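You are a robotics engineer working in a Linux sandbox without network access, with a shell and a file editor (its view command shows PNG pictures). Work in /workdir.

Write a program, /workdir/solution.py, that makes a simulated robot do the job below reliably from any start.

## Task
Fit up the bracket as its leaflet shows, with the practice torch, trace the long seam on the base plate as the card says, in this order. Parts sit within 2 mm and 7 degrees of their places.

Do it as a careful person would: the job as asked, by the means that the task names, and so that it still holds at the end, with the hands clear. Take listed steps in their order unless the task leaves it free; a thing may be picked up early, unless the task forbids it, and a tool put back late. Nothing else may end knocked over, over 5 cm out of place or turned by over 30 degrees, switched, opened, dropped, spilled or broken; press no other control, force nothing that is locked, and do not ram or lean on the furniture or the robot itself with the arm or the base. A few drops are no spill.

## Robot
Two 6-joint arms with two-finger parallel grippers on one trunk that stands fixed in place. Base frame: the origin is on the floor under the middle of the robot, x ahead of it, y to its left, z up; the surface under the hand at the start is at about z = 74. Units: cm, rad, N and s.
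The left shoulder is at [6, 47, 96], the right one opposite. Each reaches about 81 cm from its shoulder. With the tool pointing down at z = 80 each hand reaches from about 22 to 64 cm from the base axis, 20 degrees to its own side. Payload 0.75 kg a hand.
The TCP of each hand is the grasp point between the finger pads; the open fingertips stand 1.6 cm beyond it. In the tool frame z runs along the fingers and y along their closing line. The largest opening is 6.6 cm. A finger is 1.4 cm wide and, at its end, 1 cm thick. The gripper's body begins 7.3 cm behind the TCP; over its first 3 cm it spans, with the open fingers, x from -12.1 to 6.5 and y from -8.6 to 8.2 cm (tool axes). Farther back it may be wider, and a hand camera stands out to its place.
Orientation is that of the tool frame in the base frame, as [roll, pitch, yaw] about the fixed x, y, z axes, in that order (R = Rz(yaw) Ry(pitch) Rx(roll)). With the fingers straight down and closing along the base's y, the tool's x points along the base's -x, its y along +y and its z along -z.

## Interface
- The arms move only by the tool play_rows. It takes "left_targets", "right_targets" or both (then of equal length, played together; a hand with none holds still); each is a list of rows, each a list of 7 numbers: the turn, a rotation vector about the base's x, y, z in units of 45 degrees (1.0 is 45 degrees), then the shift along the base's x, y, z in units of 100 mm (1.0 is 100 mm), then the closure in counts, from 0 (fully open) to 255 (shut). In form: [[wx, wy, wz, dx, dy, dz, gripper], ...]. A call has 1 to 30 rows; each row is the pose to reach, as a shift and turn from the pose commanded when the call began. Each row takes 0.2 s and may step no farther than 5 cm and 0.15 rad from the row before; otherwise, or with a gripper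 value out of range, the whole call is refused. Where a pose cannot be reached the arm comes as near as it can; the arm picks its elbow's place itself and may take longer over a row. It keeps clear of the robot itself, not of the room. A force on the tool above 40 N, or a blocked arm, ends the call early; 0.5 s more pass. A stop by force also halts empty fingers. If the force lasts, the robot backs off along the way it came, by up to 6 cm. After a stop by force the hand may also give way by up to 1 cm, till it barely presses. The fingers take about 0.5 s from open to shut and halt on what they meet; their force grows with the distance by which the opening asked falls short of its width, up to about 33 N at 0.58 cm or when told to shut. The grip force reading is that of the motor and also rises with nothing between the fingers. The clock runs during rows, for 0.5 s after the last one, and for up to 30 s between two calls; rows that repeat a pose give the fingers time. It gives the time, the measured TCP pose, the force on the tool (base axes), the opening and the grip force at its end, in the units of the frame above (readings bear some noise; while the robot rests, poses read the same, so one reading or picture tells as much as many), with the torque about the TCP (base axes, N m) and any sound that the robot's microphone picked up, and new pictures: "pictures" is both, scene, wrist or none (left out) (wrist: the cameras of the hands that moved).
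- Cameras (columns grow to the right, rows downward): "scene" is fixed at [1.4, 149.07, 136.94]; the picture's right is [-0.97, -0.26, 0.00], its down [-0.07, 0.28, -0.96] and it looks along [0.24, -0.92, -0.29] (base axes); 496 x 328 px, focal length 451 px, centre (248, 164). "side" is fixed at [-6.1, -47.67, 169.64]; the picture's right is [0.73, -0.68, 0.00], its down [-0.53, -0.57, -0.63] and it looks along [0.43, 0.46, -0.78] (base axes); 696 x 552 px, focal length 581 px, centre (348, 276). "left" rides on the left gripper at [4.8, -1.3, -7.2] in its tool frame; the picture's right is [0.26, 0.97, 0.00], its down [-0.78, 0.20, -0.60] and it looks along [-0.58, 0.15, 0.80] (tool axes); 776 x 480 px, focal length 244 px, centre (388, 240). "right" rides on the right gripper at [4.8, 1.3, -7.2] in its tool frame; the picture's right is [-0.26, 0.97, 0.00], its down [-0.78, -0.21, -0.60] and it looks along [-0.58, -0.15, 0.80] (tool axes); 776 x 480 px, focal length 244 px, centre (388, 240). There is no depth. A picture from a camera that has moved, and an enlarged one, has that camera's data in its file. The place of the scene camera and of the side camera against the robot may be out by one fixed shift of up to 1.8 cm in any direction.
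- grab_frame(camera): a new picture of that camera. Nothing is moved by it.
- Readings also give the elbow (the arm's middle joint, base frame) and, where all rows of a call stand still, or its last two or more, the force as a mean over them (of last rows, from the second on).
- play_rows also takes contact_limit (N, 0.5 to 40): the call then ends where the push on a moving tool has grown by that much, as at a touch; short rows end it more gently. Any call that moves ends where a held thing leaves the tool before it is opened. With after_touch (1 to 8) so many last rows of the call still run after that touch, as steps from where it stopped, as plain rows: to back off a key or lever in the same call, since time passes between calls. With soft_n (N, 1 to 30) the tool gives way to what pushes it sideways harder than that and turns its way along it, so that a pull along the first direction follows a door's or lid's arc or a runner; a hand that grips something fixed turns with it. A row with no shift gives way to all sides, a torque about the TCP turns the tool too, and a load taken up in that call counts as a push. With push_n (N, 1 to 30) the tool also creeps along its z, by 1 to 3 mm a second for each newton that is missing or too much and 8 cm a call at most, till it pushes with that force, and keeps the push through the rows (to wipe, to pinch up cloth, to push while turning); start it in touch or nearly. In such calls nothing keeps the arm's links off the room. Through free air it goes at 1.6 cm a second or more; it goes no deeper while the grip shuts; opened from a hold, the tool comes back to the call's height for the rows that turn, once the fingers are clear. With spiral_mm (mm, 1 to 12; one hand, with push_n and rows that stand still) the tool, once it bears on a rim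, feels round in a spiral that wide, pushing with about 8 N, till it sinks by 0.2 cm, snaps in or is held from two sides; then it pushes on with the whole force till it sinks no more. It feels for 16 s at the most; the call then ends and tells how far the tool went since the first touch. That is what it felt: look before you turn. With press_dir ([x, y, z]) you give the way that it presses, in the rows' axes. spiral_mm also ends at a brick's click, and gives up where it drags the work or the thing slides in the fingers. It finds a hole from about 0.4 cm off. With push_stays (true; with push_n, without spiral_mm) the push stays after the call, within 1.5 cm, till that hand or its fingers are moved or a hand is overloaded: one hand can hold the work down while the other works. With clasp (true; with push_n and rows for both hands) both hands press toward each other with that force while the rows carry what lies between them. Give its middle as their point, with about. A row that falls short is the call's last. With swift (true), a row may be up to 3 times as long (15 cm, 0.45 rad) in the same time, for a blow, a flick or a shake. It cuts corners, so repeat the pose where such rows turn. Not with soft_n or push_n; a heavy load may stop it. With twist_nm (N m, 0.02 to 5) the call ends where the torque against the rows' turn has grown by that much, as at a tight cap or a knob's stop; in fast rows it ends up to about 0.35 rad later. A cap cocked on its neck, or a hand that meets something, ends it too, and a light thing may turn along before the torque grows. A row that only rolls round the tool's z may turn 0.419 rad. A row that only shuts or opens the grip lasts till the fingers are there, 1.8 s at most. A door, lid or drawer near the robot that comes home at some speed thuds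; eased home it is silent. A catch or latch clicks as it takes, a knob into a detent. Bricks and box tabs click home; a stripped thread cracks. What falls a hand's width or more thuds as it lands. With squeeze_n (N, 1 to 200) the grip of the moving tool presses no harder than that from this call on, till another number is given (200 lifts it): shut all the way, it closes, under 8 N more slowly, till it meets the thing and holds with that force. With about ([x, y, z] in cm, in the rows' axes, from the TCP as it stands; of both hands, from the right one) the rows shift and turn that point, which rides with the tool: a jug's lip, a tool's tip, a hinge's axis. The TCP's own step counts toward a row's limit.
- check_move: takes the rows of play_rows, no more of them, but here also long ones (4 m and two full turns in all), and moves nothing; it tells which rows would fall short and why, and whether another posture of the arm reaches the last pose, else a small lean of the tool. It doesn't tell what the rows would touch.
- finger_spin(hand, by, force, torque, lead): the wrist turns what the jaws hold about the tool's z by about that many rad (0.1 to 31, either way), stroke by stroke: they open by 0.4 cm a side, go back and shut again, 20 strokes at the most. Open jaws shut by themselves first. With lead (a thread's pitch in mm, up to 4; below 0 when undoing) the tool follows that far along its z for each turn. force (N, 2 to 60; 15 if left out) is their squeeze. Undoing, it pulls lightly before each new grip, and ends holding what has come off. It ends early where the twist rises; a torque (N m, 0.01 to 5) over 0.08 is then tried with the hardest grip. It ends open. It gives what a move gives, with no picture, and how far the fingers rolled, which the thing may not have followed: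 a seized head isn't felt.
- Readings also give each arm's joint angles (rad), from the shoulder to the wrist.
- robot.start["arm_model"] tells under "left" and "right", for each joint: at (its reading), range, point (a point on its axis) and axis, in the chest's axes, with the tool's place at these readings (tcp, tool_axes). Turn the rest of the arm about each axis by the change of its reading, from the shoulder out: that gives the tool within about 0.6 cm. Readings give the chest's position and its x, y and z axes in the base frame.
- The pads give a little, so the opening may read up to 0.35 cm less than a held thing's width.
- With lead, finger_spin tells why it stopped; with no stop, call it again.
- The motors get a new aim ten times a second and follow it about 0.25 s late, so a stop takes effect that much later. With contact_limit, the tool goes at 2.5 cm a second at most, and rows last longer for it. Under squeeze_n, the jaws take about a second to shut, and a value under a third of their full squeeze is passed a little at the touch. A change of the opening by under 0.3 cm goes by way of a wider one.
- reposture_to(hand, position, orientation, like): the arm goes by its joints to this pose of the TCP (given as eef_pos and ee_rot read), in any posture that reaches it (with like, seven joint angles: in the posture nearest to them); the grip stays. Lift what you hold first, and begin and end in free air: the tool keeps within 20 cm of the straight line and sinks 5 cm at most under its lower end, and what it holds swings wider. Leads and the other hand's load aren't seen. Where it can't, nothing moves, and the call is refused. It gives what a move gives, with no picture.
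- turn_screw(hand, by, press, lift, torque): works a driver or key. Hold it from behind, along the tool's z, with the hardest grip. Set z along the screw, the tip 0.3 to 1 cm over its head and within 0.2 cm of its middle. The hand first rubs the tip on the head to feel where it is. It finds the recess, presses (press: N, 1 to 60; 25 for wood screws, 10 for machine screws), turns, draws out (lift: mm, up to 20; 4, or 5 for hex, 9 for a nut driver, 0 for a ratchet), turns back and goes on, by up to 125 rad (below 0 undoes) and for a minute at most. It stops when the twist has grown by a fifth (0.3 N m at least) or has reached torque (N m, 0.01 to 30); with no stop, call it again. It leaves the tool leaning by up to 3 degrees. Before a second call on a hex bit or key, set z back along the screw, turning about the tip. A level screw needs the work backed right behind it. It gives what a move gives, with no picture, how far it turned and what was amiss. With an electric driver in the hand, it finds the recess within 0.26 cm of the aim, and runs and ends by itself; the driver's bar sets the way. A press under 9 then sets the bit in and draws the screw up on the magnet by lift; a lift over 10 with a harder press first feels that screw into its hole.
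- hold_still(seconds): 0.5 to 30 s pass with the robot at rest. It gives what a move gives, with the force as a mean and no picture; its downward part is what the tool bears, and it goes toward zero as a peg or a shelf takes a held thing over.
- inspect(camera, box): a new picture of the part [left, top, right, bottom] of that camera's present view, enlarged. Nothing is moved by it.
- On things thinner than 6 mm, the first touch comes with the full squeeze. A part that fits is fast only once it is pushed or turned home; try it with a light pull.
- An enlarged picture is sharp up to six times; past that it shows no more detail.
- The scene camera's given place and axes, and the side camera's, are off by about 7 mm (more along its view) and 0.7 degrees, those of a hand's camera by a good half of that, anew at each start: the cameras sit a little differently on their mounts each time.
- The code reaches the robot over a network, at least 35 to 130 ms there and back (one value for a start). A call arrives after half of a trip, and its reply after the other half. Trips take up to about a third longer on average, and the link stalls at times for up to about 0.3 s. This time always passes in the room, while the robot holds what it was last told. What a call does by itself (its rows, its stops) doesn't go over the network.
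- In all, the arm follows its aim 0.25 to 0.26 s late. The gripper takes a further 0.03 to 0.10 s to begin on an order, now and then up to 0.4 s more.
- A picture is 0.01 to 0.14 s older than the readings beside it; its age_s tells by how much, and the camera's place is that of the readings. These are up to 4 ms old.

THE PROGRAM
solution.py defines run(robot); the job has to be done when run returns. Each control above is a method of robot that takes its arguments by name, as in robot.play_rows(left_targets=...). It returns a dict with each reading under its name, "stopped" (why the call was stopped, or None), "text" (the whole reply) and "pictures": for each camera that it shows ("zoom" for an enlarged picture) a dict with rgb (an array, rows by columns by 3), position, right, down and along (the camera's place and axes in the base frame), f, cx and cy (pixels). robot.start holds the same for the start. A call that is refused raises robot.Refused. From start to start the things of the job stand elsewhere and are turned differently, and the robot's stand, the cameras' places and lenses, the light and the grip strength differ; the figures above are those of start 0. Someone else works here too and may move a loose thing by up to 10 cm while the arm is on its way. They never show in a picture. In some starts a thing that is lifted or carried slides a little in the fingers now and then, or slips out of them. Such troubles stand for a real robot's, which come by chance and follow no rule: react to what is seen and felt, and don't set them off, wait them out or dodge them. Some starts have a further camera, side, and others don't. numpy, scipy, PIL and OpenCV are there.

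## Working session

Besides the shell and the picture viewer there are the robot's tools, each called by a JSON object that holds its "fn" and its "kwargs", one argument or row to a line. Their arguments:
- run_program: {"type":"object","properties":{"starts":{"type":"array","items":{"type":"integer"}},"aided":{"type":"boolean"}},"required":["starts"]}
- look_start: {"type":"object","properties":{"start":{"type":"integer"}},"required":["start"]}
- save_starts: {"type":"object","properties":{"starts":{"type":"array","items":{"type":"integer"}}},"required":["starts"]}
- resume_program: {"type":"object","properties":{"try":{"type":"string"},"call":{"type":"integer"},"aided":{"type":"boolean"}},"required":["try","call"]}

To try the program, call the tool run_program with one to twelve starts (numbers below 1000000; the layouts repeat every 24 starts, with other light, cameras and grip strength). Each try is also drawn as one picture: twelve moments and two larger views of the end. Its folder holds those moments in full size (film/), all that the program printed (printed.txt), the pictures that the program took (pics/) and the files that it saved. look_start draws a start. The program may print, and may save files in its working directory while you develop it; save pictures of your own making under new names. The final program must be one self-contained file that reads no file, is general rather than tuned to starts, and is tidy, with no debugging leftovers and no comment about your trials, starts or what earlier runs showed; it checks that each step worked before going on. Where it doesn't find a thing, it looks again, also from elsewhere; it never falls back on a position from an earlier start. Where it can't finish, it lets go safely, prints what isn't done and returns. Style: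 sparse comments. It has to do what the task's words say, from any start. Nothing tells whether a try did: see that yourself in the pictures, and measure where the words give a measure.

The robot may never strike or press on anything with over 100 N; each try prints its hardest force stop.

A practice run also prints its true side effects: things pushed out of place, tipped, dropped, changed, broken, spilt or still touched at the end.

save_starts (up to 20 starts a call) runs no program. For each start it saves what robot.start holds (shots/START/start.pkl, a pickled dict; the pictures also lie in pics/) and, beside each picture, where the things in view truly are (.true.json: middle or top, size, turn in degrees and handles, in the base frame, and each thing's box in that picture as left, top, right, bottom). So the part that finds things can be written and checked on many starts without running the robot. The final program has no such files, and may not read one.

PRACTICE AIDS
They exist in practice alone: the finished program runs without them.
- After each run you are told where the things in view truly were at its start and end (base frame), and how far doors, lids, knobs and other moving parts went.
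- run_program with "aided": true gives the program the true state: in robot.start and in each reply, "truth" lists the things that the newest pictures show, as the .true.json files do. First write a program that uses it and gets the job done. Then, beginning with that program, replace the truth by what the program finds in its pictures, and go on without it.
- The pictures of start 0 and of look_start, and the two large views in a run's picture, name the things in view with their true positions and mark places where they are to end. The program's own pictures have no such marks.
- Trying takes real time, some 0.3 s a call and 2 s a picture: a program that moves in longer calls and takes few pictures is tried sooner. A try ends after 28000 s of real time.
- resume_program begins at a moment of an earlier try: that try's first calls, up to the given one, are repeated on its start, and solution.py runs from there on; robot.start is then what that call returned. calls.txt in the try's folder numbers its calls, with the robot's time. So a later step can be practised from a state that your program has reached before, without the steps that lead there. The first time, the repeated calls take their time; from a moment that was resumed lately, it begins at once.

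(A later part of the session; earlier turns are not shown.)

```bash
cd /workdir; cat src/n_survey.py src/p_job.py
```

```text
# ---------------------------------------------------------------- finding the things

PARTS = ('torch', 'base', 'web', 'end', 'gusset', 'pin 0', 'pin 1')
GRAIN = {'jig': 1.8, 'board': 2.2, 'rest': 1.3, 'leaflet': 3, 'card': 3, 'torch': 1.6, 'base': 1.3, 'web': 1.2,
         'gusset': 0.7, 'end': 0.8, 'pin': 0.7}
HALF_TURNS = np.concatenate([spun(EZ, [0, np.pi]), spun(EZ, [0, np.pi]) @ spun(EX, np.pi)])
# Where each hand's camera goes, and the point that it looks at.
LOOKOUTS = [{'left': ([17, 12, 119], [44, -2, 74]), 'right': ([17, -20, 119], [43, -14, 74])},
            {'left': ([20, 26, 116], [46, 22, 74]), 'right': ([24, -8, 116], [48, 8, 74])},
            {'left': ([20, 4, 116], [60, -20, 78]), 'right': ([20, -36, 116], [52, -38, 78])},
            {'left': ([42, 34, 116], [52, 12, 74]), 'right': ([40, -44, 116], [48, -24, 74])},
            {'left': ([32, 10, 112], [58, 8, 74]), 'right': ([16, -24, 110], [34, -12, 74])}]


class Survey(Hands):
    def __init__(self, robot):
        super().__init__(robot)
        self.hints = {}

    def go_to_lookout(self, hand, eye, target):
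        along = unit(np.subtract(target, eye))
        camera = pose(eye, tool_axes(along, np.cross(along, np.cross(EZ, along)))) @ spun(EX, rad(-27))
        if not self.held(hand) and self.arms[hand].width < MOST_OPEN - 0.5:
            self.shape_hand(hand, MOST_OPEN)
        self.reach(hand, camera @ self.where(hand, hand + ' camera'))

    def clues(self, picture):
        """What a picture shows besides the robot and the things that are known."""
        eye = self.where(picture.camera + ' camera')
        columns, rows = (np.arange(2, size, 5) for size in picture.size)
        rays = picture.rays(grid(rows, columns)[:, ::-1])
        points = rays * ((eye[2, 3] - TABLE - 4.5) / np.maximum(-rays @ eye[2, :3], 0.05))[:, None]
        free, unexplained = np.ones(len(points), bool), np.ones(picture.size[::-1], 'u1')
        for name, (shape, T, margin) in self.screens(picture.camera):
            free[free] = ~hidden(points[free], shape, T, margin)
            if name in self.things:
                for u, v in picture.pixels(apply(T, edges_in_view(picture, shape, T, [], 1500)[:, :3])):
                    cv2.circle(unexplained, (round(u), round(v)), 2, 0, -1)
        free = cv2.resize(free.reshape(len(rows), -1).astype('f4'), picture.size.tolist())
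        return Clues(picture, eye, free, unexplained)

    def scatter(self, kind, low, high, step):
        """Random ways for a thing to lie with its middle over a box, clear of what is known."""
        loose, rng, corners = kind not in FIXTURES, self.rng, SHAPES[kind].corners
        rests, turn = (np.array(RESTS[kind]), np.pi) if loose else (np.eye(4)[None], 1.0)
        size = norm(np.ptp(corners, axis=0))
        count = int(np.clip(np.prod(np.subtract(high, low)[:2]) * len(rests) * turn * size / step ** 3, 12000, 300000))
        leans = rng.normal(size=(3000, 3)) * (rng.uniform(size=(3000, 1)) < 0.3 * loose) * min(0.4, 3 / size)
        turns = spun(EZ, rng.uniform(-turn, turn, 3000) - np.pi / 2) @ pose(R=rot(leans)) @ rests[rng.integers(len(rests), size=3000)]
        turns[:, 2, 3] -= apply(turns, corners)[..., 2].min(1)
        places = shifted(turns[rng.integers(3000, size=count)], rng.uniform(low, high, (count, 3)))
        middles = apply(places, corners.mean(0))
        twins = [norm(middles - self.outline(name).mean(0), axis=1) > 1.7 for name in self.things if kind_of(name) == kind]
        return places[np.all([distances(middles, self.scenery(), 0, 0) > -0.5] + twins, 0)]

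    def close_ups(self, name, T, cameras):
        corners = apply(T, shape_of(name).corners)
        boxes = {camera: self.box_round(camera, corners.mean(0), np.ptp(corners, axis=0).max() + 6) for camera in cameras}
        return [self.picture(camera, box) for camera, box in boxes.items() if box]

    def start_at(self, name, T, camera):
        """Believe a thing to be about where that camera seems to see it."""
        kind, eye, belief = kind_of(name), camera + ' camera', self.belief
        seen = inv(self.where(eye)) @ T
        belief.put(name, eye, seen, 0.08, GRAIN[kind] / 2.5)
        belief.loosen(name, 0, [0, 0, 2], pose(R=seen[:3, :3].T @ turn_onto(EZ, unit(seen[:3, 3]))))
        belief.attach(name, None)
        level = (adjoint(pose(-T[:3, 3])) @ belief.frame(name)[1])[[0, 1, 5]]
        belief.measure(level, np.zeros(3), np.array([1e-3, 1e-3, 0.02] if kind in FIXTURES else [0.3, 0.3, 1]))

    def rests(self, name):
        """Whether a thing would stand on something without cutting into it."""
        return name in FIXTURES or -0.45 < distances(apply(self.where(name), SKINS[kind_of(name)]), self.scenery(), 1).min() < 0.6

    def adopt(self, name, options, pictures, parent=None):
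        """Keep the pose that the pictures bear out best: two of them, or one for a known place on a parent.
        Gives the best share that any picture had."""
        before, best, most = self.belief.saved(), (0, None), None
        for T in options if pictures else []:
            if parent:
                self.belief.put(name, parent, T, 0.03, 0.12)
            else:
                self.start_at(name, T, pictures[0].camera)
            shares = [self.observe(picture, [name]).get(name) for picture in pictures]
            shares = sorted((share for share in shares if share is not None), reverse=True)
            note('trial', name, self.where(name)[:3, 3], self.where(name)[2, :3], np.array(shares), self.rests(name))
            most = max(shares[:1] + [most or 0]) if shares else most
            borne = shares[:1] >= [0.62] if parent else shares[1:2] >= [0.5] and shares[0] >= 0.62 and self.rests(name)
            if borne and sum(shares) > best[0]:
                best = sum(shares), self.belief.saved()
            self.belief.restore(before)
        if best[0]:
            self.belief.restore(best[1])
            self.things.append(name)
        return most

    def find(self, name, overviews, cameras):
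        """Search the overviews for a thing, then close-ups of the likeliest spots."""
        kind, lift = kind_of(name), 0 if name in FIXTURES else 1.2
        step, far = GRAIN[kind], 92 if name in ('leaflet', 'card') else 72
        places = self.scatter(kind, [22, -66, TABLE], [far, 52, TABLE + lift], step)
        places, merits = search([self.clues(picture) for picture in overviews], kind, places, step, self.rng)
        note('search', name, [(T[:2, 3].round().tolist(), round(float(m), 2)) for T, m in zip(places, merits)][:5])
        middle = [SHAPES[kind].corners.mean(0)]
        for T in places[distinct(places, merits - max(0.16, 0.6 * merits[0]), middle, 3, 3)]:
            pictures, options = self.close_ups(name, T, cameras), [T]
            if lift and pictures:
                spot = np.r_[apply(T, CENTRE_OF_MASS[kind])[:2], TABLE + 1.4]
                near = self.scatter(kind, spot - [1.5, 1.5, 1.4], spot + [1.5, 1.5, 1.4], step / 2)
                options, fine = search([self.clues(picture) for picture in pictures], kind, near, step / 2, self.rng)
                note('fine', fine[:6])
                options = options[fine >= 0.8 * fine[0]][:4]
            share = self.adopt(name, options, pictures)
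            if name in self.things:
                return
            if (share or 0) >= 0.62:
                self.hints.setdefault(name, apply(T, middle)[0])

    def missing_at_home(self, name, cameras):
        """Look where a part was put, or where it belongs on the board. Tells whether it is seen not to be there."""
        if name in self.placed:
            parent, options = self.placed[name].parent, self.placed[name].pose[None]
        elif name in ON_BOARD and name not in self.taken:
            parent, options = 'board', ON_BOARD[name] @ HALF_TURNS[:{'base': 4, 'web': 1}.get(name, 2)]
        else:
            return True
        if parent not in self.things:
            return False
        share = self.adopt(name, options, self.close_ups(name, self.where(parent) @ options[0], cameras), parent)
        return share is not None and name not in self.things

    def forget(self, name):
        self.things.remove(name)
        self.hints[name] = apply(self.where(name), shape_of(name).corners.mean(0)) * [1, 1, 0] + (TABLE + 2) * EZ
        for child in [child for child in self.things if self.belief.parent[child] == name]:
            self.belief.attach(child, None)

    def look_round(self, doubted, insist):
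        """From where the hands are: check the doubted things and search for the missing ones."""
        overviews = [self.picture(camera) for camera in self.lenses if camera != 'scene']
        for picture in overviews[1::-1]:
            if 'jig' not in self.things:
                self.find('jig', [picture], sorted(self.lenses, key=lambda camera: camera != picture.camera))
        sure = [name for name in self.things if name in FIXTURES]
        overviews = [picture for picture in overviews if max(self.observe(picture, sure).values(), default=0) >= 0.5]
        cameras = [picture.camera for picture in overviews]
        for name in list(doubted):
            self.belief.loosen(name, 0.01 * (name not in FIXTURES), 0.1 * (name not in FIXTURES))
            share = self.study(name, cameras)
            if share is not None:
                doubted.remove(name)
                if share < 0.55:
                    self.forget(name)
        wanted = [name for name in FIXTURES + PARTS if name not in self.things and cameras]
        for name in [name for name in wanted if name in FIXTURES]:
            self.find(name, overviews, cameras)
        for name in [name for name in wanted if name in PARTS and (self.missing_at_home(name, cameras) or insist)]:
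            if name not in self.things:
                self.find(name, overviews, cameras)

    def survey(self):
        """Look over the table, from one place after another, till each thing is found or seen to be still there."""
        doubted = [name for name in self.things if name != 'jig' and self.belief.parent[name] not in HANDS]
        lookouts = itertools.cycle(LOOKOUTS)
        for attempt in range(10):
            hints = [name for name in self.hints if name in PARTS and name not in self.things]
            if hints and attempt % 2 and (attempt > 4 or {'card', 'leaflet'} <= set(self.things)):
                points = self.hints.pop(hints[0]) + grid((-4, 0, 4), (-4, 0, 4), (1,))
                for hand in HANDS:
                    self.watch(hand, points, floor=TABLE + 8, stay=False)
            else:
                for hand, (eye, target) in next(lookouts).items():
                    self.go_to_lookout(hand, eye, target)
            self.look_round(doubted, attempt > 3)
            missing = [name for name in FIXTURES + PARTS if name not in self.things]
            note('missing', missing, doubted)
            if not (missing + doubted if attempt < 4 else set(missing) & {'jig', *PARTS}):
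                return
        raise Trouble('not found: ' + ', '.join(missing))


# ---------------------------------------------------------------- the job

Seat = namedtuple('Seat', 'parent pose depth away')
SEATS = {'base': Seat('jig', pose([0, 0, BLOCK_TOP + 0.3]), 0.8, np.zeros(3)),
         'web': Seat('base', pose([-0.4, 1.6, 0.3]), 0.6, np.zeros(3)),
         'gusset': Seat('base', pose([-5.8, -0.6, 0.3], ACROSS), 0.6, -EY),
         'end': Seat('base', pose([7.14, 0, 0.3], ACROSS), 0.6, EX)}
PIN_SEATS = [Seat('base', pose([x, 0, 0.3]), 2.0, np.zeros(3)) for x in PIN_HOLES]
SEAM = np.array([[-5.55, 1.35, 0.3], [6.89, 1.35, 0.3]])
ORDER = ('base', 'pin 0', 'pin 1', 'web', 'gusset', 'end')
OVER_JIG = Shape().solid(grid((-13, 13), (-5.2, 5.2), (1.2, 12)), None)


def seats_of(name):
    return PIN_SEATS if kind_of(name) == 'pin' else [SEATS[name]]


def seat_runs(name, seat):
    seated = seat.pose @ like_poses(kind_of(name))
    return np.stack([seated, shifted(seated, seat.away + EZ * (seat.depth + 1.5))], 1)


def seam_runs():
    """Poses of the torch on the base plate from the gusset to the end plate, for each slope and each roll about the nozzle."""
    tips = np.linspace(*SEAM + [[0.35, -0.16, 0.16], [-0.35, -0.16, 0.16]], 3)
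    runs = []
    for slope, roll in itertools.product(rad([40, 45, 50]), rad(np.arange(0, 360, 15))):
        middle = rot(-EX * (slope - np.pi / 4)) @ rot(NOZZLE * roll)
        side = np.cross(middle @ NOZZLE, EX)
        runs.append([pose(tip, rot(side * lean) @ middle) @ pose(-TIP) for tip, lean in zip(tips, rad([-21, 0, 21]))])
    return np.array(runs)


class Job(Survey):
    def __init__(self, robot):
        super().__init__(robot)
        self.traced = False

    def clear_seam_runs(self):
        runs = self.where('base') @ seam_runs()
        body = SKINS['torch'][norm(SKINS['torch'] - TIP, axis=1) > 7]
        return runs[distances(apply(runs, body), self.scenery(['torch']), 2).min((1, 2)) > 1.2]

    def trace(self):
        hand, run = self.bring('torch', self.clear_seam_runs, False)
        first, last = (self.where(None, 'base') @ T @ pose(TIP) for T in run[::2])
        tips = np.concatenate([[first], between(first, last, 72)])
        cameras = [hand, other(hand), 'side']

        def tool(tip, standoff=0.0):
            return self.where('base') @ tip @ pose(-TIP - standoff * NOZZLE) @ self.where(hand, 'torch')

        def look():
            self.find_in_hand('torch', cameras, point=apply(self.where('torch'), TIP - 2 * NOZZLE), span=12)
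            note('tip', apply(self.where('torch', 'base'), TIP))
            return apply(self.where('torch', 'base'), TIP)

        self.reach(hand, tool(first, 5))
        sweep = [part for q in self.joints(hand, tool(tips[::18])) for part in self.arm_bulk(hand, q=q)]
        self.watch(other(hand), apply(self.where('base'), tips[::8, :3, 3]), ['torch'], sweep)
        self.look(hand, self.things)
        self.look(other(hand), self.things)
        for attempt in range(3):
            for standoff in (2.0, 0.8):
                look()
                self.slide(hand, tool(first, standoff), 0.25)
            look()
            point = apply(self.where('torch', hand), TIP)
            self.settle(hand, tool(first, 0.4), point, 0.1, 1)
            self.slide(hand, tool(first), 0.1)
            self.settle(hand, tool(first), point, 0.1, 1)
            misses = [look()[1:] - SEAM[0, 1:]]
            for part in np.split(tips[1:], 4):
                self.play(hand, self.joints(hand, tool(part)), rest=False, learn=True)
                misses.append(look()[1:] - SEAM[0, 1:])
            self.slide(hand, tool(last, 4), 0.2)
            note('misses', norm(misses, axis=1))
            if norm(misses, axis=1).max() < 0.42:
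                return
            self.play(hand, self.joints(hand, tool(tips[::-3], 4)))
        raise Trouble('the tip strayed from the seam')

    def put_down(self, name, home=None):
        """Lay a thing back where it was, if the hand can do that directly, or else on a free part of the table."""
        if home is not None:
            step, cost = self.plan(name, with_lift(home[None]))
            if step.action == 'finish' and np.isfinite(cost):
                return self.lay(name, step.hand, home)
        places = self.free_places(name)
        hand, run = self.bring(name, lambda: with_lift(places))
        self.lay(name, hand, run[0])

    def height_in(self, name, seat):
        """How high a part stands over its seat; infinite where it is not in it."""
        if self.belief.parent[name] in HANDS:
            return np.inf
        T = inv(seat.pose) @ self.where(name, seat.parent)
        turn = np.arccos(min(T[2, 2], 1)) if kind_of(name) == 'pin' else norm(rotvec(T[:3, :3]))
        if norm(T[:2, 3]) > 0.3 or turn > 0.2 or abs(T[2, 3]) > 1.6:
            return np.inf
        return max(apply(T, x * EX)[2] for x in shape_of(name).corners[:, 0])

    def seated(self, name):
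        return any(self.height_in(name, seat) < 0.25 for seat in seats_of(name))

    def make_way(self, name):
        """Take off the jig the loose things that are in a part's way."""
        space = [(OVER_JIG, self.where('jig'))]
        for thing in PARTS:
            if thing != name and (thing == 'torch' or min(self.height_in(thing, seat) for seat in seats_of(thing)) > 2):
                if distances(apply(self.where(thing), SKINS[kind_of(thing)]), space, 1, 0).min() < 0:
                    self.put_down(thing)

    def fit_pin(self):
        """Press home a pin that stands in its hole, or else set the one that is easier to start with."""
        pins, holes = [name for name in PARTS if kind_of(name) == 'pin'], list(PIN_SEATS)
        for name, seat in itertools.product(list(pins), PIN_SEATS):
            if self.height_in(name, seat) < 2:
                if not self.seated(name):
                    return self.press(name)
                pins.remove(name)
                holes = [hole for hole in holes if hole is not seat]
        costs = np.array([[min(self.plan(name, self.where('base') @ seat_runs(name, seat))[1], 99) for seat in holes] for name in pins])
        i, j = np.unravel_index((1.01 * costs + costs[::-1, ::-1]).argmin(), costs.shape)
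        self.make_way(pins[i])
        self.seat(pins[i], holes[j])

    def undone(self):
        steps = [name for name in ORDER if name not in self.things or not self.seated(name)]
        return steps + ['seam'] * (not self.traced)

    def next_step(self):
        step = self.undone()[0]
        note('STEP', step)
        self.traced = False
        for name in filter(None, map(self.held, HANDS)):
            if kind_of(name) != {'seam': 'torch'}.get(step, kind_of(step)):
                self.put_down(name)
        if step == 'seam':
            home = None if self.belief.parent['torch'] in HANDS else self.where('torch')
            self.trace()
            self.traced = True
            self.put_down('torch', home)
        elif kind_of(step) == 'pin':
            self.fit_pin()
        else:
            self.make_way(step)
            self.seat(step, SEATS[step])

    def draw_back(self):
        """After a mishap: open the hands that hold nothing, and raise both from what they are near."""
        for hand, arm in self.arms.items():
            if self.room(hand, arm.q[None], self.skin(hand), self.obstacles(hand)) < 1:
                with contextlib.suppress(Trouble):
                    self.slide(hand, shifted(self.where(hand), LIFT * EZ) if self.held(hand) else backed(self.where(hand)), 0.5)

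    def work(self):
        for hand in HANDS:
            self.go_to_lookout(hand, *LOOKOUTS[0][hand])
            self.calibrate(hand)
        for _ in range(12):
            try:
                self.survey()
                if not self.undone() and not any(map(self.held, HANDS)):
                    return
                for _ in range(10):
                    if self.undone():
                        self.next_step()
                for name in filter(None, map(self.held, HANDS)):
                    self.put_down(name)
            except Trouble as trouble:
                note('TROUBLE', repr(trouble))
                self.draw_back()
```

```bash
cd /workdir; cat src/y_dev.py ex/e6.py ex/e4.py mk.py ed.py ov.py dv.py tools.py
```

```text
# ================================================================ DEV ONLY
import pickle, time, traceback, sys
np.set_printoptions(precision=2, suppress=True, linewidth=200)


class Recorder:
    def __init__(self, robot):
        self.robot, self.start, self.Refused, self.log = robot, robot.start, robot.Refused, [('start', {}, self.slim(robot.start))]
        self.truth = robot.start.get('truth')
        self.last = robot.start

    def slim(self, r):
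        r = dict(r)
        r['pictures'] = {k: {**v, 'rgb': cv2.imencode('.jpg', v['rgb'], [cv2.IMWRITE_JPEG_QUALITY, 97, cv2.IMWRITE_JPEG_SAMPLING_FACTOR, cv2.IMWRITE_JPEG_SAMPLING_FACTOR_444])[1]} for k, v in (r.get('pictures') or {}).items()}
        return r

    def __getattr__(self, name):
        def call(**kw):
            r = getattr(self.robot, name)(**kw)
            self.log.append((name, kw, self.slim(r)))
            if r.get('truth'): self.truth = r['truth']
            if 'clock' in r and 'left_eef_pos' in r: self.last = r
            for k in r.get('text', '').split('\n'):
                if any(w in k for w in ('click', 'thud', 'sound', 'hear', 'crack')): note('SOUND', k)
            if r.get('stopped'): note('STOP', r['stopped'][:150])
            return r
        return call


REC = None
TRACE = []
def note(*a):
    TRACE.append(' '.join([f'[{len(REC.log) - 1 if REC else 0}]'] + [str(x) for x in a]))


def overlay(rig, picture, names, found):
    im = picture.rgb.copy()
    im = (255 * (im / 255) ** 0.7).astype('u1')
    screens = rig.screens(picture.camera)
    for n in names:
        shape = FINGERS[int(n.split()[-1])][0] if 'finger' in n else shape_of(n)
        T = rig.where(n, picture.camera + ' camera')
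        m = edges_in_view(picture, shape, T, [b for k, b in screens if k != n], 400)
        col = (0, 255, 0) if found.get(n, 0) >= 0.5 else (255, 0, 255)
        for u in picture.pixels(apply(T, m[:, :3])): cv2.circle(im, tuple(int(round(a * 16)) for a in u), 12, col, -1, cv2.LINE_AA, 4)
    cv2.putText(im, f'{len(REC.log) - 1} {picture.camera} ' + ' '.join(f'{k}:{v:.2f}' for k, v in found.items()), (4, 16), 0, 0.5, (255, 255, 0), 1, cv2.LINE_AA)
    cv2.imwrite(f'o{len(REC.log) - 1:04d}_{picture.camera}.jpg', im[..., ::-1])


_observe = Eyes.observe
def observe(self, picture, names, *a, **k):
    before = {n: self.where(n, picture.camera + ' camera') for n in names}
    found = _observe(self, picture, names, *a, **k)
    note('see', picture.camera, f'x{picture.f / self.lenses[picture.camera].f:.1f}', ' '.join(
        f"{n}:{v:.2f}/{gap(before[n], self.where(n, picture.camera + ' camera'))[0]:.2f}" for n, v in found.items()))
    overlay(self, picture, names, found)
    return found
Eyes.observe = observe


def harness(robot, body):
    global REC
    REC = Recorder(robot)
    t = time.process_time()
    try:
        body(REC)
    except Exception:
        note(traceback.format_exc()); print(traceback.format_exc()[-600:])
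    note('cpu', round(time.process_time() - t))
    pickle.dump(REC.log, open('log.pkl', 'wb'))
    pickle.dump(STATES, open('states.pkl', 'wb'))
    open('trace.txt', 'w').write('\n'.join(TRACE) + '\n')


JIGS = [(51,-17),(55,-20),(53,-9),(46,-3),(51,-22),(53,-16),(51.5,-19.2),(52,-13),(50,-16),(57,-17),(51.9,-19),(49,-19),(54,-21),(51,-19),(57,-4),(50,-9),(57,-24),(47,-15),(56,6),(52,-13),(58,-21),(47,-18),(51.5,-19),(52,-20)]


def traced(cls, name, describe):
    inner = getattr(cls, name)
    def outer(self, *a, **k):
        t = time.process_time()
        result = inner(self, *a, **k)
        note(name, describe(self, result, *a, **k), f'({time.process_time() - t:.1f}s)' if time.process_time() - t > 1 else '')
        return result
    setattr(cls, name, outer)


def tilt_of(T): return round(np.degrees(np.arccos(-T[2, 2])))
traced(Planner, 'plan', lambda s, r, n, *a: f'{n} {r[1]:.1f} {r[0].action} {r[0].hand} w{r[0].grasp.width:.1f} c{r[0].grasp.cost:.1f} z{r[0].grasp.pose[:3, 2]} p{r[0].grasp.pose[:3, 3]}')
traced(Rig, 'travel', lambda s, r, h, q: f'{h} {s.where(h)[:3, 3]} tilt {tilt_of(s.where(h))} q{q}')
traced(Rig, 'settle', lambda s, r, h, *a, **k: f'{h} left {r:.3f}')
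traced(Rig, 'grip', lambda s, r, h, o, **k: f'{h} {o:.1f} -> {r} F{s.arms[h].force}')
traced(Rig, 'slide', lambda s, r, h, T, *a, **k: f'{h} miss {s.where(h)[:3, 3] - T[:3, 3]} F{s.arms[h].force} ')
traced(Hands, 'watch', lambda s, r, h, p, *a: f"{h} dist {norm(s.where(h + ' camera')[:3, 3] - p.mean(0)):.0f}")


_play = Rig.play
def play(self, hand, path, *a, **k):
    q, b = self.arms[hand].q, self.arms[hand].bias
    r = _play(self, hand, path, *a, **k)
    if 0: note('  play', hand, 'want', ((path[-1] - q) * 1e3).round(1), 'got', ((self.arms[hand].q - q) * 1e3).round(1), 'bias', (b * 1e3).round(1))
    return r
Rig.play = play
def resumed(robot, run, call):
    import glob
    d = glob.glob(f'/workdir/runs/{run}*')[0]; L = pickle.load(open(d + '/log.pkl', 'rb')); S = pickle.load(open(d + '/states.pkl', 'rb'))
    robot.start = dict(L[0][2]); robot.start['pictures'] = {k: {**v, 'rgb': cv2.imdecode(v['rgb'], 1)} for k, v in robot.start['pictures'].items()}
    robot.log[:] = L[:call + 1]
    r = Job(robot); s = S[call]
    r.belief.__dict__.update(s['belief']); r.belief.P = r.belief.P.astype(float); r.things = s['things']
    for h in HANDS: r.arms[h].__dict__.update(s['arms'][h])
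    r.__dict__.update(s.get('rest', {}))
    return r


STATES = {}
_take = Rig.take_readings
def snapshot(rig):
    import copy
    STATES[len(REC.log) - 1] = copy.deepcopy(dict(belief={**rig.belief.__dict__, 'P': rig.belief.P.astype('f4')}, arms={h: a.__dict__ for h, a in rig.arms.items()}, things=rig.things, rest={k: v for k, v in rig.__dict__.items() if k not in ('robot', 'belief', 'arms', 'where', 'lenses', 'things', 'rng')}))
def snapped(cls, name):
    inner = getattr(cls, name)
    def outer(self, *a, **k):
        snapshot(self)
        return inner(self, *a, **k)
    setattr(cls, name, outer)
snapped(Planner, 'plan'); snapped(Rig, 'route'); snapped(Eyes, 'observe')
def report(r):
    for n in r.things: note('AT',n,apply(r.where(n),(shape_of(n).corners.min(0)+shape_of(n).corners.max(0))/2),'z',r.where(n)[2,:3],'yaw',round(np.degrees(np.arctan2(*r.where(n)[1::-1,0]))))
def body(robot):
    r=Job(robot)
    if robot.start['left_eef_pos'][1]>40: r.lenses.pop('side',0)
    for hand in HANDS:
        r.go_to_lookout(hand, *LOOKOUTS[0][hand]); r.calibrate(hand)
    try: r.survey()
    finally: report(r)
def run(robot): harness(robot,body)
def body(robot):
    r=resumed(robot,'021',328)
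    home=r.where('torch')
    r.trace()
    r.put_down('torch',home[None])
    for h in HANDS: r.park(h)
def run(robot): harness(robot,body)
import sys,glob
src=''.join(open(f).read() for f in sorted(glob.glob('/workdir/src/[a-w]_*.py')))
if len(sys.argv)>1: src+=open('/workdir/src/y_dev.py').read()+''.join('\n'+open(f).read() for f in sys.argv[1:])
compile(src,'solution.py','exec');open('/workdir/solution.py','w').write(src);print(src.count('\n'),'lines')
def sub(p,*pairs):
    p=p if '/' in p else __import__('glob').glob('/workdir/src/'+p+'_*.py')[0]
    s=open(p).read()
    for a,b in pairs:
        assert a in s,(p,a)
        s=s.replace(a,b)
    open(p,'w').write(s)
def between_marks(p,a,b,new):
    p=p if '/' in p else __import__('glob').glob('/workdir/src/'+p+'_*.py')[0]
    s=open(p).read();i=s.index(a);j=s.index(b,i) if b else len(s)
    open(p,'w').write(s[:i]+new+s[j:])
import sys,glob
from tools import *
d=glob.glob(f'/workdir/runs/{sys.argv[1]}*')[0];lo,hi=int(sys.argv[2]),int(sys.argv[3])
fs=[f for f in sorted(glob.glob(d+'/o*.jpg')) if lo<=int(f.split('/')[-1][1:5])<=hi and (len(sys.argv)<6 or sys.argv[5] in f)]
ims=[cv2.imread(f)[...,::-1] for f in fs][:20]
cols=min(len(ims),2 if len(ims)<=4 else 3 if len(ims)<=9 else 4)
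sheet(ims,cols,'/tmp/a.png',float(sys.argv[4]) if len(sys.argv)>4 else min(1,1800/776/cols));print(len(fs))
import glob,os
from tools import *
np.set_printoptions(precision=2,suppress=True,linewidth=170)
def source(upto='z'): return ''.join(open(f).read() for f in sorted(glob.glob('/workdir/src/[a-w]_*.py')) if os.path.basename(f)[0]<=upto)
for _f in sorted(glob.glob('/workdir/src/[a-w]_*.py')): exec(compile(open(_f).read(),_f,'exec'))
def draw(picture,items,blockers=[],im=None):
    im=picture.rgb.copy() if im is None else im
    for shape,T,col in items:
        m=edges_in_view(picture,shape,T,[b for b in blockers if b[1] is not T],1500)
        for u in picture.pixels(apply(T,m[:,:3])): cv2.circle(im,tuple(int(round(a*16)) for a in u),10,col,-1,cv2.LINE_AA,4)
    return im
def readT(r,h): return pose(r[h+'_eef_pos'],Rotation.from_euler('xyz',r[h+'_ee_rot']).as_matrix())
def readq(r,h): return joints_for(h,readT(r,h))
class Fake: pass
def restore(run,call,cls=None):
    d=glob.glob(f'/workdir/runs/{run}*'.replace('$*',''))[0];L=pickle.load(open(d+'/log.pkl','rb'));S=pickle.load(open(d+'/states.pkl','rb'))
    f=Fake();f.start=dict(L[0][2]);f.start['pictures']={k:{**v,'rgb':cv2.imdecode(v['rgb'],1)} for k,v in f.start['pictures'].items()}
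    r=(cls or globals().get('Job') or Hands)(f);s=S[max(k for k in S if k<=call)]
    r.belief.__dict__.update(s['belief']);r.belief.P=r.belief.P.astype(float);r.things=s['things']
    for h in HANDS: r.arms[h].__dict__.update(s['arms'][h])
    r.log=L
    return r
def logged_picture(r,call):
    n,kw,rep=r.log[call];v=list(rep['pictures'].values())[0]
    return Picture(kw['camera'],{**v,'rgb':cv2.imdecode(v['rgb'],1)})
import json,pickle,glob,numpy as np,cv2
def truth(s):
    T={}
    out=[]
    for f in sorted(glob.glob(f'/workdir/shots/{s}/pics/*.true.json')):
        for t in json.load(open(f))['things']:
            key=(t['name'],tuple(t['centre']))
            if key not in T:
                T[key]=t; out.append(t)
    return out
def start(s): return pickle.load(open(f'/workdir/shots/{s}/start.pkl','rb'))
def sheet(ims,cols,name,scale=1,labels=None):
    h=max(i.shape[0] for i in ims);w=max(i.shape[1] for i in ims)
    rows=(len(ims)+cols-1)//cols
    S=np.zeros((rows*h,cols*w,3),np.uint8)
    for k,i in enumerate(ims):
        i=np.ascontiguousarray(i)
        if labels: cv2.putText(i,str(labels[k]),(5,25),0,0.8,(255,255,0),2)
        S[k//cols*h:k//cols*h+i.shape[0],k%cols*w:k%cols*w+i.shape[1]]=i
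    if scale!=1: S=cv2.resize(S,None,fx=scale,fy=scale,interpolation=cv2.INTER_AREA if scale<1 else cv2.INTER_CUBIC)
    cv2.imwrite(name,S[...,::-1])
```

```bash
cd /workdir; python3 mk.py ex/e6.py; cat /tmp/l.py
```

```text
2226 lines
import sys;sys.path.insert(0,'/workdir')
from tools import *
ab={'base plate':'B','web plate':'W','small gusset':'G','end plate':'E','red lock pin':'p','practice torch':'T','cream parts board':'bd','torch run card':'card'}
for s in range(24):
    o=[]
    for t in truth(s):
        n=ab.get(t['name'],t['name'][:9])
        if n in('G','E','W'):continue
        c=t['centre']
        if n=='T':c=t['handles'][0]
        o.append(f"{n}({c[0]:.0f},{c[1]:.0f},{c[2]:.1f} y{t.get('yaw',999):.0f}"+(f" t{t['tilt']}" if t.get('tilt') else '')+')')
    print(s,' '.join(o))
```

{"fn": "run_program", "kwargs": {
  "starts": [12,14,15,17,19,20,23,5]
}}

```text
start 12: the program ran to its end; ended at 47 s after 50 calls; force stops 0; side effects: none; picture: runs/025_start12/film.png
truly, at the start (base frame, cm): base plate middle [31.2, 8.8, 76.7], turned -90.0 degrees; web plate middle [52.7, 8.8, 77.9], turned -90.0 degrees; small gusset middle [42.2, 12.0, 77.5], turned 0.0 degrees; end plate middle [42.7, 5.6, 78.2], turned 0.0 degrees; red lock pin middle [47.8, 2.9, 77.4], turned 5.0 degrees; red lock pin middle [34.1, -26.1, 76.2], turned 60.0 degrees; practice torch middle [58.6, -23.8, 76.1], turned -152.0 degrees; cream parts board middle [40.7, 8.8, 75.7], turned -90.0 degrees
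truly, at the end (base frame, cm): base plate middle [31.2, 8.8, 76.7], turned -90.0 degrees; web plate middle [52.7, 8.8, 77.9], turned -90.0 degrees; small gusset middle [42.2, 12.0, 77.5], turned 0.0 degrees; end plate middle [42.7, 5.6, 78.2], turned 0.0 degrees; red lock pin middle [47.8, 2.9, 77.4], turned 5.0 degrees; red lock pin middle [34.1, -26.1, 76.2], turned 60.0 degrees; practice torch middle [58.6, -23.8, 76.1], turned -152.0 degrees; cream parts board middle [40.7, 8.8, 75.7], turned -90.0 degrees

start 14: the program ran to its end; ended at 72 s after 41 calls; force stops 0; side effects: none; picture: runs/025_start14/film.png
truly, at the start (base frame, cm): base plate middle [39.9, 3.9, 74.8], turned 23.0 degrees; web plate middle [58.5, 27.9, 77.9], turned -85.0 degrees; small gusset middle [47.8, 30.1, 77.5], turned 5.0 degrees; end plate middle [48.9, 23.8, 78.2], turned 5.0 degrees; red lock pin middle [57.9, 17.1, 76.1], turned -175.0 degrees; red lock pin middle [36.9, 15.1, 77.4], turned 136.0 degrees; practice torch middle [51.1, -36.4, 75.5], turned -76.0 degrees
truly, at the end (base frame, cm): base plate middle [39.9, 3.9, 74.8], turned 23.0 degrees; web plate middle [58.5, 27.9, 77.9], turned -85.0 degrees; small gusset middle [47.8, 30.1, 77.5], turned 5.0 degrees; end plate middle [48.9, 23.8, 78.2], turned 5.0 degrees; red lock pin middle [57.9, 17.1, 76.1], turned -175.0 degrees; red lock pin middle [36.9, 15.1, 77.4], turned 136.0 degrees; practice torch middle [51.1, -36.4, 75.5], turned -76.0 degrees; cream parts board middle [46.6, 26.8, 75.7], turned -85.0 degrees
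ll last):
  File "solution.py", line 2154, in harness
    body(REC)
    ~~~~^^^^^
  File "solution.py", line 2224, in body
    try: r.survey()
         ~~~~~~~~^^
  File "solution.py", line 1902, in survey
    self.watch(hand, points, floor=TABLE + 8, stay=False)
    ~~~~~~~~~~^^^^^^^^^^^^^^^^^^^^^^^^^^^^^^^^^^^^^^^^^^^
  File "solution.py", line 2171, in outer
    note(name, describe(self, result, *a, **k), f'({time.process_time() - t:.1f}s)' if time.process_time() - t > 1 else '')
               ~~~~~~~~^^^^^^^^^^^^^^^^^^^^^^^
TypeError: <lambda>() got an unexpected keyword argument 'floor'

start 15: the program ran to its end; ended at 71 s after 46 calls; force stops 0; side effects: none; picture: runs/025_start15/film.png
truly, at the start (base frame, cm): base plate middle [34.0, -2.7, 74.3], turned 54.0 degrees; web plate middle [55.6, 20.5, 77.9], turned -90.0 degrees; small gusset middle [45.1, 23.7, 77.5], turned 0.0 degrees; end plate middle [45.6, 17.3, 78.2], turned 0.0 degrees; red lock pin middle [63.6, 20.1, 76.2], turned -114.0 degrees; red lock pin middle [56.5, 6.4, 75.2], turned 114.0 degrees; practice torch middle [45.3, -36.7, 75.5], turned 169.0 degrees; torch run card middle [67.5, -30.2, 87.3], turned -113.0 degrees
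truly, at the end (base frame, cm): base plate middle [34.0, -2.7, 74.3], turned 54.0 degrees; web plate middle [55.6, 20.5, 77.9], turned -90.0 degrees; small gusset middle [45.1, 23.7, 77.5], turned 0.0 degrees; end plate middle [45.6, 17.3, 78.2], turned 0.0 degrees; red lock pin middle [63.6, 20.1, 76.2], turned -114.0 degrees; red lock pin middle [56.5, 6.4, 75.2], turned 114.0 degrees; practice torch middle [45.3, -36.7, 75.5], turned 169.0 degrees; cream parts board middle [43.6, 20.5, 75.7], turned -90.0 degrees; leaflet middle [81.9, 13.9, 87.3], turned -90.0 degrees
ll last):
  File "solution.py", line 2154, in harness
    body(REC)
    ~~~~^^^^^
  File "solution.py", line 2224, in body
    try: r.survey()
         ~~~~~~~~^^
  File "solution.py", line 1902, in survey
    self.watch(hand, points, floor=TABLE + 8, stay=False)
    ~~~~~~~~~~^^^^^^^^^^^^^^^^^^^^^^^^^^^^^^^^^^^^^^^^^^^
  File "solution.py", line 2171, in outer
    note(name, describe(self, result, *a, **k), f'({time.process_time() - t:.1f}s)' if time.process_time() - t > 1 else '')
               ~~~~~~~~^^^^^^^^^^^^^^^^^^^^^^^
TypeError: <lambda>() got an unexpected keyword argument 'floor'

start 17: the program ran to its end; ended at 89 s after 73 calls; force stops 0; side effects: none; picture: runs/025_start17/film.png
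truly, at the start (base frame, cm): base plate middle [29.1, 15.5, 76.7], turned -90.0 degrees; web plate middle [50.6, 15.5, 77.9], turned -90.0 degrees; small gusset middle [40.1, 18.7, 77.5], turned 0.0 degrees; end plate middle [40.6, 12.3, 78.2], turned 0.0 degrees; red lock pin middle [51.9, 1.6, 75.3], turned 163.0 degrees; red lock pin middle [36.9, 29.4, 76.2], turned -9.0 degrees; practice torch middle [44.0, -27.4, 75.5], turned -113.0 degrees; cream parts board middle [38.6, 15.5, 75.7], turned -90.0 degrees; leaflet middle [65.3, 6.6, 87.3], turned -93.0 degrees
truly, at the end (base frame, cm): base plate middle [29.1, 15.5, 76.7], turned -90.0 degrees; web plate middle [50.6, 15.5, 77.9], turned -90.0 degrees; small gusset middle [40.1, 18.7, 77.5], turned 0.0 degrees; end plate middle [40.6, 12.3, 78.2], turned 0.0 degrees; red lock pin middle [51.9, 1.6, 75.3], turned 163.0 degrees; red lock pin middle [36.9, 29.4, 76.2], turned -9.0 degrees; practice torch middle [44.0, -27.4, 75.5], turned -113.0 degrees; torch run card middle [67.8, -40.5, 87.3], turned -85.0 degrees; cream parts board middle [38.6, 15.5, 75.7], turned -90.0 degrees; leaflet middle [65.3, 6.6, 87.3], turned -93.0 degrees
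truly, parts that move: teal mailer left inner wall turns from 90 (shut) to 0 (open) degrees: -0 at the start, -0 to -0 on the way, -0 at the end

start 19: the program ran to its end; ended at 55 s after 40 calls; force stops 0; side effects: none; picture: runs/025_start19/film.png
truly, at the start (base frame, cm): base plate middle [39.4, -16.7, 74.9], turned -176.0 degrees; web plate middle [60.0, 15.0, 77.9], turned -84.0 degrees; small gusset middle [49.3, 17.1, 77.5], turned 6.0 degrees; end plate middle [50.4, 10.8, 78.2], turned 6.0 degrees; red lock pin middle [65.7, 14.9, 74.9], turned -83.0 degrees; red lock pin middle [30.9, -23.9, 76.2], turned 176.0 degrees; practice torch middle [32.3, -49.7, 75.5], turned 143.0 degrees; torch run card middle [74.8, -41.7, 87.3], turned -84.0 degrees; teal mailer left inner wall middle [38.6, -63.4, 74.1], turned to -0.0 degrees (shut 90.0, open 0.0); teal mailer left wall top middle [38.6, -66.5, 74.1], turned to -0.0 degrees (shut 90.0, open 0.0)
truly, at the end (base frame, cm): base plate middle [39.4, -16.7, 74.9], turned -176.0 degrees; web plate middle [60.0, 15.0, 77.9], turned -84.0 degrees; small gusset middle [49.3, 17.1, 77.5], turned 6.0 degrees; end plate middle [50.4, 10.8, 78.2], turned 6.0 degrees; red lock pin middle [65.7, 14.9, 74.9], turned -83.0 degrees; red lock pin middle [30.9, -23.9, 76.2], turned 176.0 degrees; practice torch middle [32.3, -49.7, 75.5], turned 143.0 degrees
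truly, parts that move: teal mailer left inner wall turns from 90 (shut) to 0 (open) degrees: -0 at the start, -0 to -0 on the way, -0 at the end; teal mailer left wall top turns from 90 (shut) to 0 (open) degrees: -0 at the start, -0 to -0 on the way, -0 at the end
ll last):
  File "solution.py", line 2154, in harness
    body(REC)
    ~~~~^^^^^
  File "solution.py", line 2224, in body
    try: r.survey()
         ~~~~~~~~^^
  File "solution.py", line 1902, in survey
    self.watch(hand, points, floor=TABLE + 8, stay=False)
    ~~~~~~~~~~^^^^^^^^^^^^^^^^^^^^^^^^^^^^^^^^^^^^^^^^^^^
  File "solution.py", line 2171, in outer
    note(name, describe(self, result, *a, **k), f'({time.process_time() - t:.1f}s)' if time.process_time() - t > 1 else '')
               ~~~~~~~~^^^^^^^^^^^^^^^^^^^^^^^
TypeError: <lambda>() got an unexpected keyword argument 'floor'

start 20: the program ran to its end; ended at 64 s after 38 calls; force stops 0; side effects: none; picture: runs/025_start20/film.png
truly, at the start (base frame, cm): base plate middle [37.1, 6.5, 76.7], turned -96.0 degrees; web plate middle [58.5, 4.3, 77.9], turned -96.0 degrees; small gusset middle [48.5, 8.6, 77.5], turned -6.0 degrees; end plate middle [48.2, 2.1, 78.2], turned -6.0 degrees; red lock pin middle [60.5, -5.7, 76.1], turned 84.0 degrees; red lock pin middle [66.5, 5.0, 76.2], turned 161.0 degrees; practice torch middle [52.3, -31.7, 78.0], turned 109.0 degrees; cream parts board middle [46.6, 5.5, 75.7], turned -96.0 degrees
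truly, at the end (base frame, cm): base plate middle [37.1, 6.5, 76.7], turned -96.0 degrees; web plate middle [58.5, 4.3, 77.9], turned -96.0 degrees; small gusset middle [48.5, 8.6, 77.5], turned -6.0 degrees; end plate middle [48.2, 2.1, 78.2], turned -6.0 degrees; red lock pin middle [60.5, -5.7, 76.1], turned 84.0 degrees; red lock pin middle [66.5, 5.0, 76.2], turned 161.0 degrees; practice torch middle [52.3, -31.7, 78.0], turned 109.0 degrees; cream parts board middle [46.6, 5.5, 75.7], turned -96.0 degrees; leaflet middle [86.0, -2.2, 87.3], turned -87.0 degrees; torch run card middle [84.4, -42.6, 87.3], turned -92.0 degrees
ll last):
  File "solution.py", line 2154, in harness
    body(REC)
    ~~~~^^^^^
  File "solution.py", line 2224, in body
    try: r.survey()
         ~~~~~~~~^^
  File "solution.py", line 1902, in survey
    self.watch(hand, points, floor=TABLE + 8, stay=False)
    ~~~~~~~~~~^^^^^^^^^^^^^^^^^^^^^^^^^^^^^^^^^^^^^^^^^^^
  File "solution.py", line 2171, in outer
    note(name, describe(self, result, *a, **k), f'({time.process_time() - t:.1f}s)' if time.process_time() - t > 1 else '')
               ~~~~~~~~^^^^^^^^^^^^^^^^^^^^^^^
TypeError: <lambda>() got an unexpected keyword argument 'floor'

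start 23: the program ran to its end; ended at 69 s after 44 calls; force stops 0; side effects: none; picture: runs/025_start23/film.png
truly, at the start (base frame, cm): base plate middle [32.0, 12.9, 76.7], turned -95.0 degrees; web plate middle [53.5, 11.0, 77.9], turned -95.0 degrees; small gusset middle [43.3, 15.1, 77.5], turned -5.0 degrees; end plate middle [43.2, 8.7, 78.2], turned -5.0 degrees; red lock pin middle [60.1, 4.6, 76.2], turned -180.0 degrees; red lock pin middle [39.5, 26.2, 76.2], turned -38.0 degrees; practice torch middle [38.7, -46.4, 75.5], turned -15.0 degrees; torch run card middle [72.6, -46.6, 87.3], turned -89.0 degrees; teal mailer left inner wall middle [38.6, -68.4, 74.1], turned to -0.0 degrees (shut 90.0, open 0.0); teal mailer left wall top middle [38.6, -71.5, 74.1], turned to -0.0 degrees (shut 90.0, open 0.0)
truly, at the end (base frame, cm): base plate middle [32.0, 12.9, 76.7], turned -95.0 degrees; web plate middle [53.5, 11.0, 77.9], turned -95.0 degrees; small gusset middle [43.3, 15.1, 77.5], turned -5.0 degrees; end plate middle [43.2, 8.7, 78.2], turned -5.0 degrees; red lock pin middle [60.1, 4.6, 76.2], turned -180.0 degrees; red lock pin middle [39.5, 26.2, 76.2], turned -38.0 degrees; practice torch middle [38.7, -46.4, 75.5], turned -15.0 degrees; cream parts board middle [41.5, 12.1, 75.7], turned -95.0 degrees
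truly, parts that move: teal mailer left inner wall turns from 90 (shut) to 0 (open) degrees: -0 at the start, -0 to -0 on the way, -0 at the end; teal mailer left wall top turns from 90 (shut) to 0 (open) degrees: -0 at the start, -0 to -0 on the way, -0 at the end
ll last):
  File "solution.py", line 2154, in harness
    body(REC)
    ~~~~^^^^^
  File "solution.py", line 2224, in body
    try: r.survey()
         ~~~~~~~~^^
  File "solution.py", line 1902, in survey
    self.watch(hand, points, floor=TABLE + 8, stay=False)
    ~~~~~~~~~~^^^^^^^^^^^^^^^^^^^^^^^^^^^^^^^^^^^^^^^^^^^
  File "solution.py", line 2171, in outer
    note(name, describe(self, result, *a, **k), f'({time.process_time() - t:.1f}s)' if time.process_time() - t > 1 else '')
               ~~~~~~~~^^^^^^^^^^^^^^^^^^^^^^^
TypeError: <lambda>() got an unexpected keyword argument 'floor'

start 5: the program ran to its end; ended at 59 s after 52 calls; force stops 0; side effects: none; picture: runs/025_start5/film.png
truly, at the start (base frame, cm): base plate middle [37.1, -11.8, 74.8], turned -137.0 degrees; web plate middle [56.8, 14.0, 77.9], turned -92.0 degrees; small gusset middle [46.5, 17.6, 77.5], turned -2.0 degrees; end plate middle [46.7, 11.2, 78.2], turned -2.0 degrees; red lock pin middle [51.6, 29.1, 76.2], turned 76.0 degrees; red lock pin middle [54.9, -19.2, 77.2], turned 72.0 degrees; practice torch middle [37.8, -22.6, 75.8], turned 121.0 degrees; cream parts board middle [44.9, 14.4, 75.7], turned -92.0 degrees
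truly, at the end (base frame, cm): base plate middle [37.1, -11.8, 74.8], turned -137.0 degrees; web plate middle [56.8, 14.0, 77.9], turned -92.0 degrees; small gusset middle [46.5, 17.6, 77.5], turned -2.0 degrees; end plate middle [46.7, 11.2, 78.2], turned -2.0 degrees; red lock pin middle [51.6, 29.1, 76.2], turned 76.0 degrees; red lock pin middle [54.9, -19.2, 77.2], turned 72.0 degrees; practice torch middle [37.8, -22.6, 75.8], turned 121.0 degrees
```

```bash
cd /workdir; sed -i 's/lambda s, r, h, p, \*a: f"{h} dist/lambda s, r, h, p, *a, **k: f"{h} dist/' src/y_dev.py; ls runs/025_start12 | grep -v '^o0' ; for s in 12 14 15 17 19 20 23 5; do echo == $s; grep -E 'missing|AT|cpu' runs/025_start$s/trace.txt | cut -c1-150; done
```

```text
calls.txt
film
film.png
log.pkl
pics
printed.txt
solution.py
states.pkl
trace.txt
== 12
[50] missing [] []
[50] AT jig [ 52.01 -18.53  75.8 ] z [-0. -0.  1.] yaw -90
[50] AT card [ 79.42 -38.41  87.19] z [ 0. -0.  1.] yaw -92
[50] AT leaflet [81.24  2.76 87.22] z [-0. -0.  1.] yaw -85
[50] AT board [40.91  9.25 75.68] z [-0. -0.  1.] yaw -90
[50] AT rest [ 37.61 -42.69  78.9 ] z [-0. -0.  1.] yaw -90
[50] AT base [31.42  9.24 76.64] z [-0. -0.  1.] yaw -90
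[50] AT web [52.98  9.31 77.78] z [ 0. -0.  1.] yaw -90
[50] AT end [42.94  6.07 78.11] z [0. 0. 1.] yaw 0
[50] AT gusset [42.47 12.47 77.44] z [0.01 0.   1.  ] yaw 0
[50] AT torch [ 58.88 -23.28  75.88] z [0.03 0.16 0.99] yaw -151
[50] AT pin 0 [48.08  3.37 77.35] z [-0.01 -0.    1.  ] yaw 161
[50] AT pin 1 [ 34.43 -25.69  76.15] z [-0.04 -0.03  1.  ] yaw 72
[50] cpu 37
== 14
[39] missing ['board', 'torch', 'base', 'web', 'end', 'gusset', 'pin 0', 'pin 1'] []
[41] AT jig [56.55 -3.5  75.79] z [ 0. -0.  1.] yaw -89
[41] AT card [ 80.33 -28.3   87.2 ] z [ 0. -0.  1.] yaw -73
[41] AT leaflet [79.41 17.65 87.21] z [-0. -0.  1.] yaw -95
[41] AT rest [ 42.51 -27.76  78.89] z [-0. -0.  1.] yaw -89
[41] cpu 42
== 15
[44] missing ['pin 1'] []
[46] AT jig [51.72 -9.09 75.81] z [-0. -0.  1.] yaw -89
[46] AT card [ 68.12 -30.29  87.2 ] z [ 0. -0.  1.] yaw -112
[46] AT leaflet [82.16 14.08 87.21] z [-0. -0.  1.] yaw -90
[46] AT board [43.38 20.33 75.68] z [-0. -0.  1.] yaw -89
[46] AT rest [ 37.53 -33.29  78.9 ] z [-0. -0.  1.] yaw -90
[46] AT web [55.4  20.48 77.8 ] z [0.   0.01 1.  ] yaw -90
[46] AT end [45.42 17.17 78.1 ] z [ 0.01 -0.    1.  ] yaw 0
[46] AT gusset [44.85 23.58 77.43] z [0.01 0.   1.  ] yaw 1
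[46] AT torch [ 45.69 -36.88  75.37] z [-0.01  0.22  0.97] yaw 170
[46] AT base [34.   -2.96 73.91] z [ 0. -0.  1.] yaw 55
[46] AT pin 0 [56.77  6.63 74.48] z [-0.97  0.11  0.21] yaw -54
[46] cpu 43
== 17
[37] missing ['board', 'base', 'web', 'end', 'gusset'] []
[45] missing ['board', 'base', 'web', 'end', 'gusset'] []
[52] missing ['board', 'base', 'web', 'end', 'gusset'] []
[73] missing [] []
[73] AT jig [ 46.65 -14.1   75.77] z [0. 0. 1.] yaw -90
[73] AT card [ 68.38 -40.34  87.16] z [-0. -0.  1.] yaw -84
[73] AT leaflet [66.27  6.58 87.29] z [ 0. -0.  1.] yaw -93
[73] AT rest [ 32.18 -38.1   78.91] z [0. 0. 1.] yaw -90
[73] AT torch [ 43.98 -27.55  75.39] z [-1.    0.01  0.02] yaw -72
[73] AT pin 0 [36.87 29.8  75.81] z [0.06 0.08 1.  ] yaw 18
[73] AT pin 1 [51.9   1.66 75.06] z [-0.88  0.05  0.47] yaw 97
[73] AT board [38.47 15.3  75.66] z [ 0. -0.  1.] yaw -90
[73] AT base [28.94 15.25 76.63] z [0. 0. 1.] yaw -90
[73] AT web [50.5  15.36 77.79] z [ 0.01 -0.    1.  ] yaw -90
[73] AT end [40.49 12.14 78.1 ] z [0.   0.01 1.  ] yaw 1
[73] AT gusset [39.99 18.54 77.38] z [0.01 0.02 1.  ] yaw 1
[73] cpu 45
== 19
[40] missing ['torch', 'pin 1'] []
[40] AT jig [ 51.71 -14.11  75.78] z [ 0. -0.  1.] yaw -90
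[40] AT card [ 75.28 -41.76  87.2 ] z [ 0. -0.  1.] yaw -84
[40] AT leaflet [78.75  7.85 87.22] z [ 0. -0.  1.] yaw -88
[40] AT board [48.21 13.67 75.7 ] z [-0. -0.  1.] yaw -84
[40] AT rest [ 37.29 -38.17  78.9 ] z [-0. -0.  1.] yaw -90
[40] AT web [60.13 15.01 77.89] z [0.   0.01 1.  ] yaw -84
[40] AT end [50.56 10.73 78.15] z [ 0. -0.  1.] yaw 6
[40] AT gusset [49.34 17.03 77.57] z [ 0.01 -0.    1.  ] yaw 7
[40] AT base [ 39.48 -16.62  74.8 ] z [-0.05  0.    1.  ] yaw -176
[40] AT pin 0 [ 30.98 -23.93  76.  ] z [-0.04 -0.03  1.  ] yaw 66
[40] cpu 37
== 20
[36] missing ['board', 'rest', 'torch', 'base', 'web', 'end', 'gusset', 'pin 0', 'pin 1'] []
[38] AT jig [ 56.92 -23.44  75.78] z [-0. -0.  1.] yaw -89
[38] AT card [ 85.32 -41.86  87.2 ] z [ 0. -0.  1.] yaw -91
[38] AT leaflet [86.43 -1.34 87.22] z [ 0. -0.  1.] yaw -86
[38] cpu 35
== 23
[42] missing ['torch', 'pin 1'] []
[44] AT jig [ 51.76 -18.8   75.81] z [-0. -0.  1.] yaw -89
[44] AT card [ 73.5  -45.36  87.19] z [-0. -0.  1.] yaw -84
[44] AT leaflet [77.26  3.35 87.22] z [-0. -0.  1.] yaw -87
[44] AT board [41.31 12.17 75.68] z [ 0. -0.  1.] yaw -95
[44] AT rest [ 37.56 -43.21  78.89] z [-0.  0.  1.] yaw -89
[44] AT base [31.85 12.97 76.66] z [ 0.01 -0.01  1.  ] yaw -95
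[44] AT web [53.28 11.19 77.76] z [0.   0.01 1.  ] yaw -95
[44] AT end [43.08  8.84 78.03] z [-0.  0.  1.] yaw -5
[44] AT gusset [43.16 15.26 77.29] z [0. 0. 1.] yaw -4
[44] AT pin 0 [60.14  4.83 75.74] z [0.02 0.   1.  ] yaw -4
[44] cpu 40
== 5
[52] missing [] []
[52] AT jig [ 51.62 -13.31  75.79] z [-0. -0.  1.] yaw -90
[52] AT card [ 73.63 -32.95  87.2 ] z [ 0. -0.  1.] yaw -83
[52] AT leaflet [80.57  8.92 87.22] z [ 0. -0.  1.] yaw -96
[52] AT board [45.02 15.21 75.69] z [-0.  0.  1.] yaw -92
[52] AT rest [ 36.97 -37.27  78.9 ] z [-0. -0.  1.] yaw -91
[52] AT web [57.03 14.71 77.83] z [-0. -0.  1.] yaw -92
[52] AT end [46.89 11.89 78.14] z [ 0.01 -0.    1.  ] yaw -2
[52] AT gusset [46.69 18.32 77.44] z [0.02 0.   1.  ] yaw -2
[52] AT torch [ 37.82 -21.99  75.52] z [-1.   -0.   -0.07] yaw 124
[52] AT base [ 37.09 -11.07  74.6 ] z [-0.04  0.04  1.  ] yaw -137
[52] AT pin 0 [51.92 29.85 76.15] z [-0.03 -0.03  1.  ] yaw 167
[52] AT pin 1 [ 55.05 -18.72  76.82] z [-0.05  0.    1.  ] yaw 155
[52] cpu 50
```

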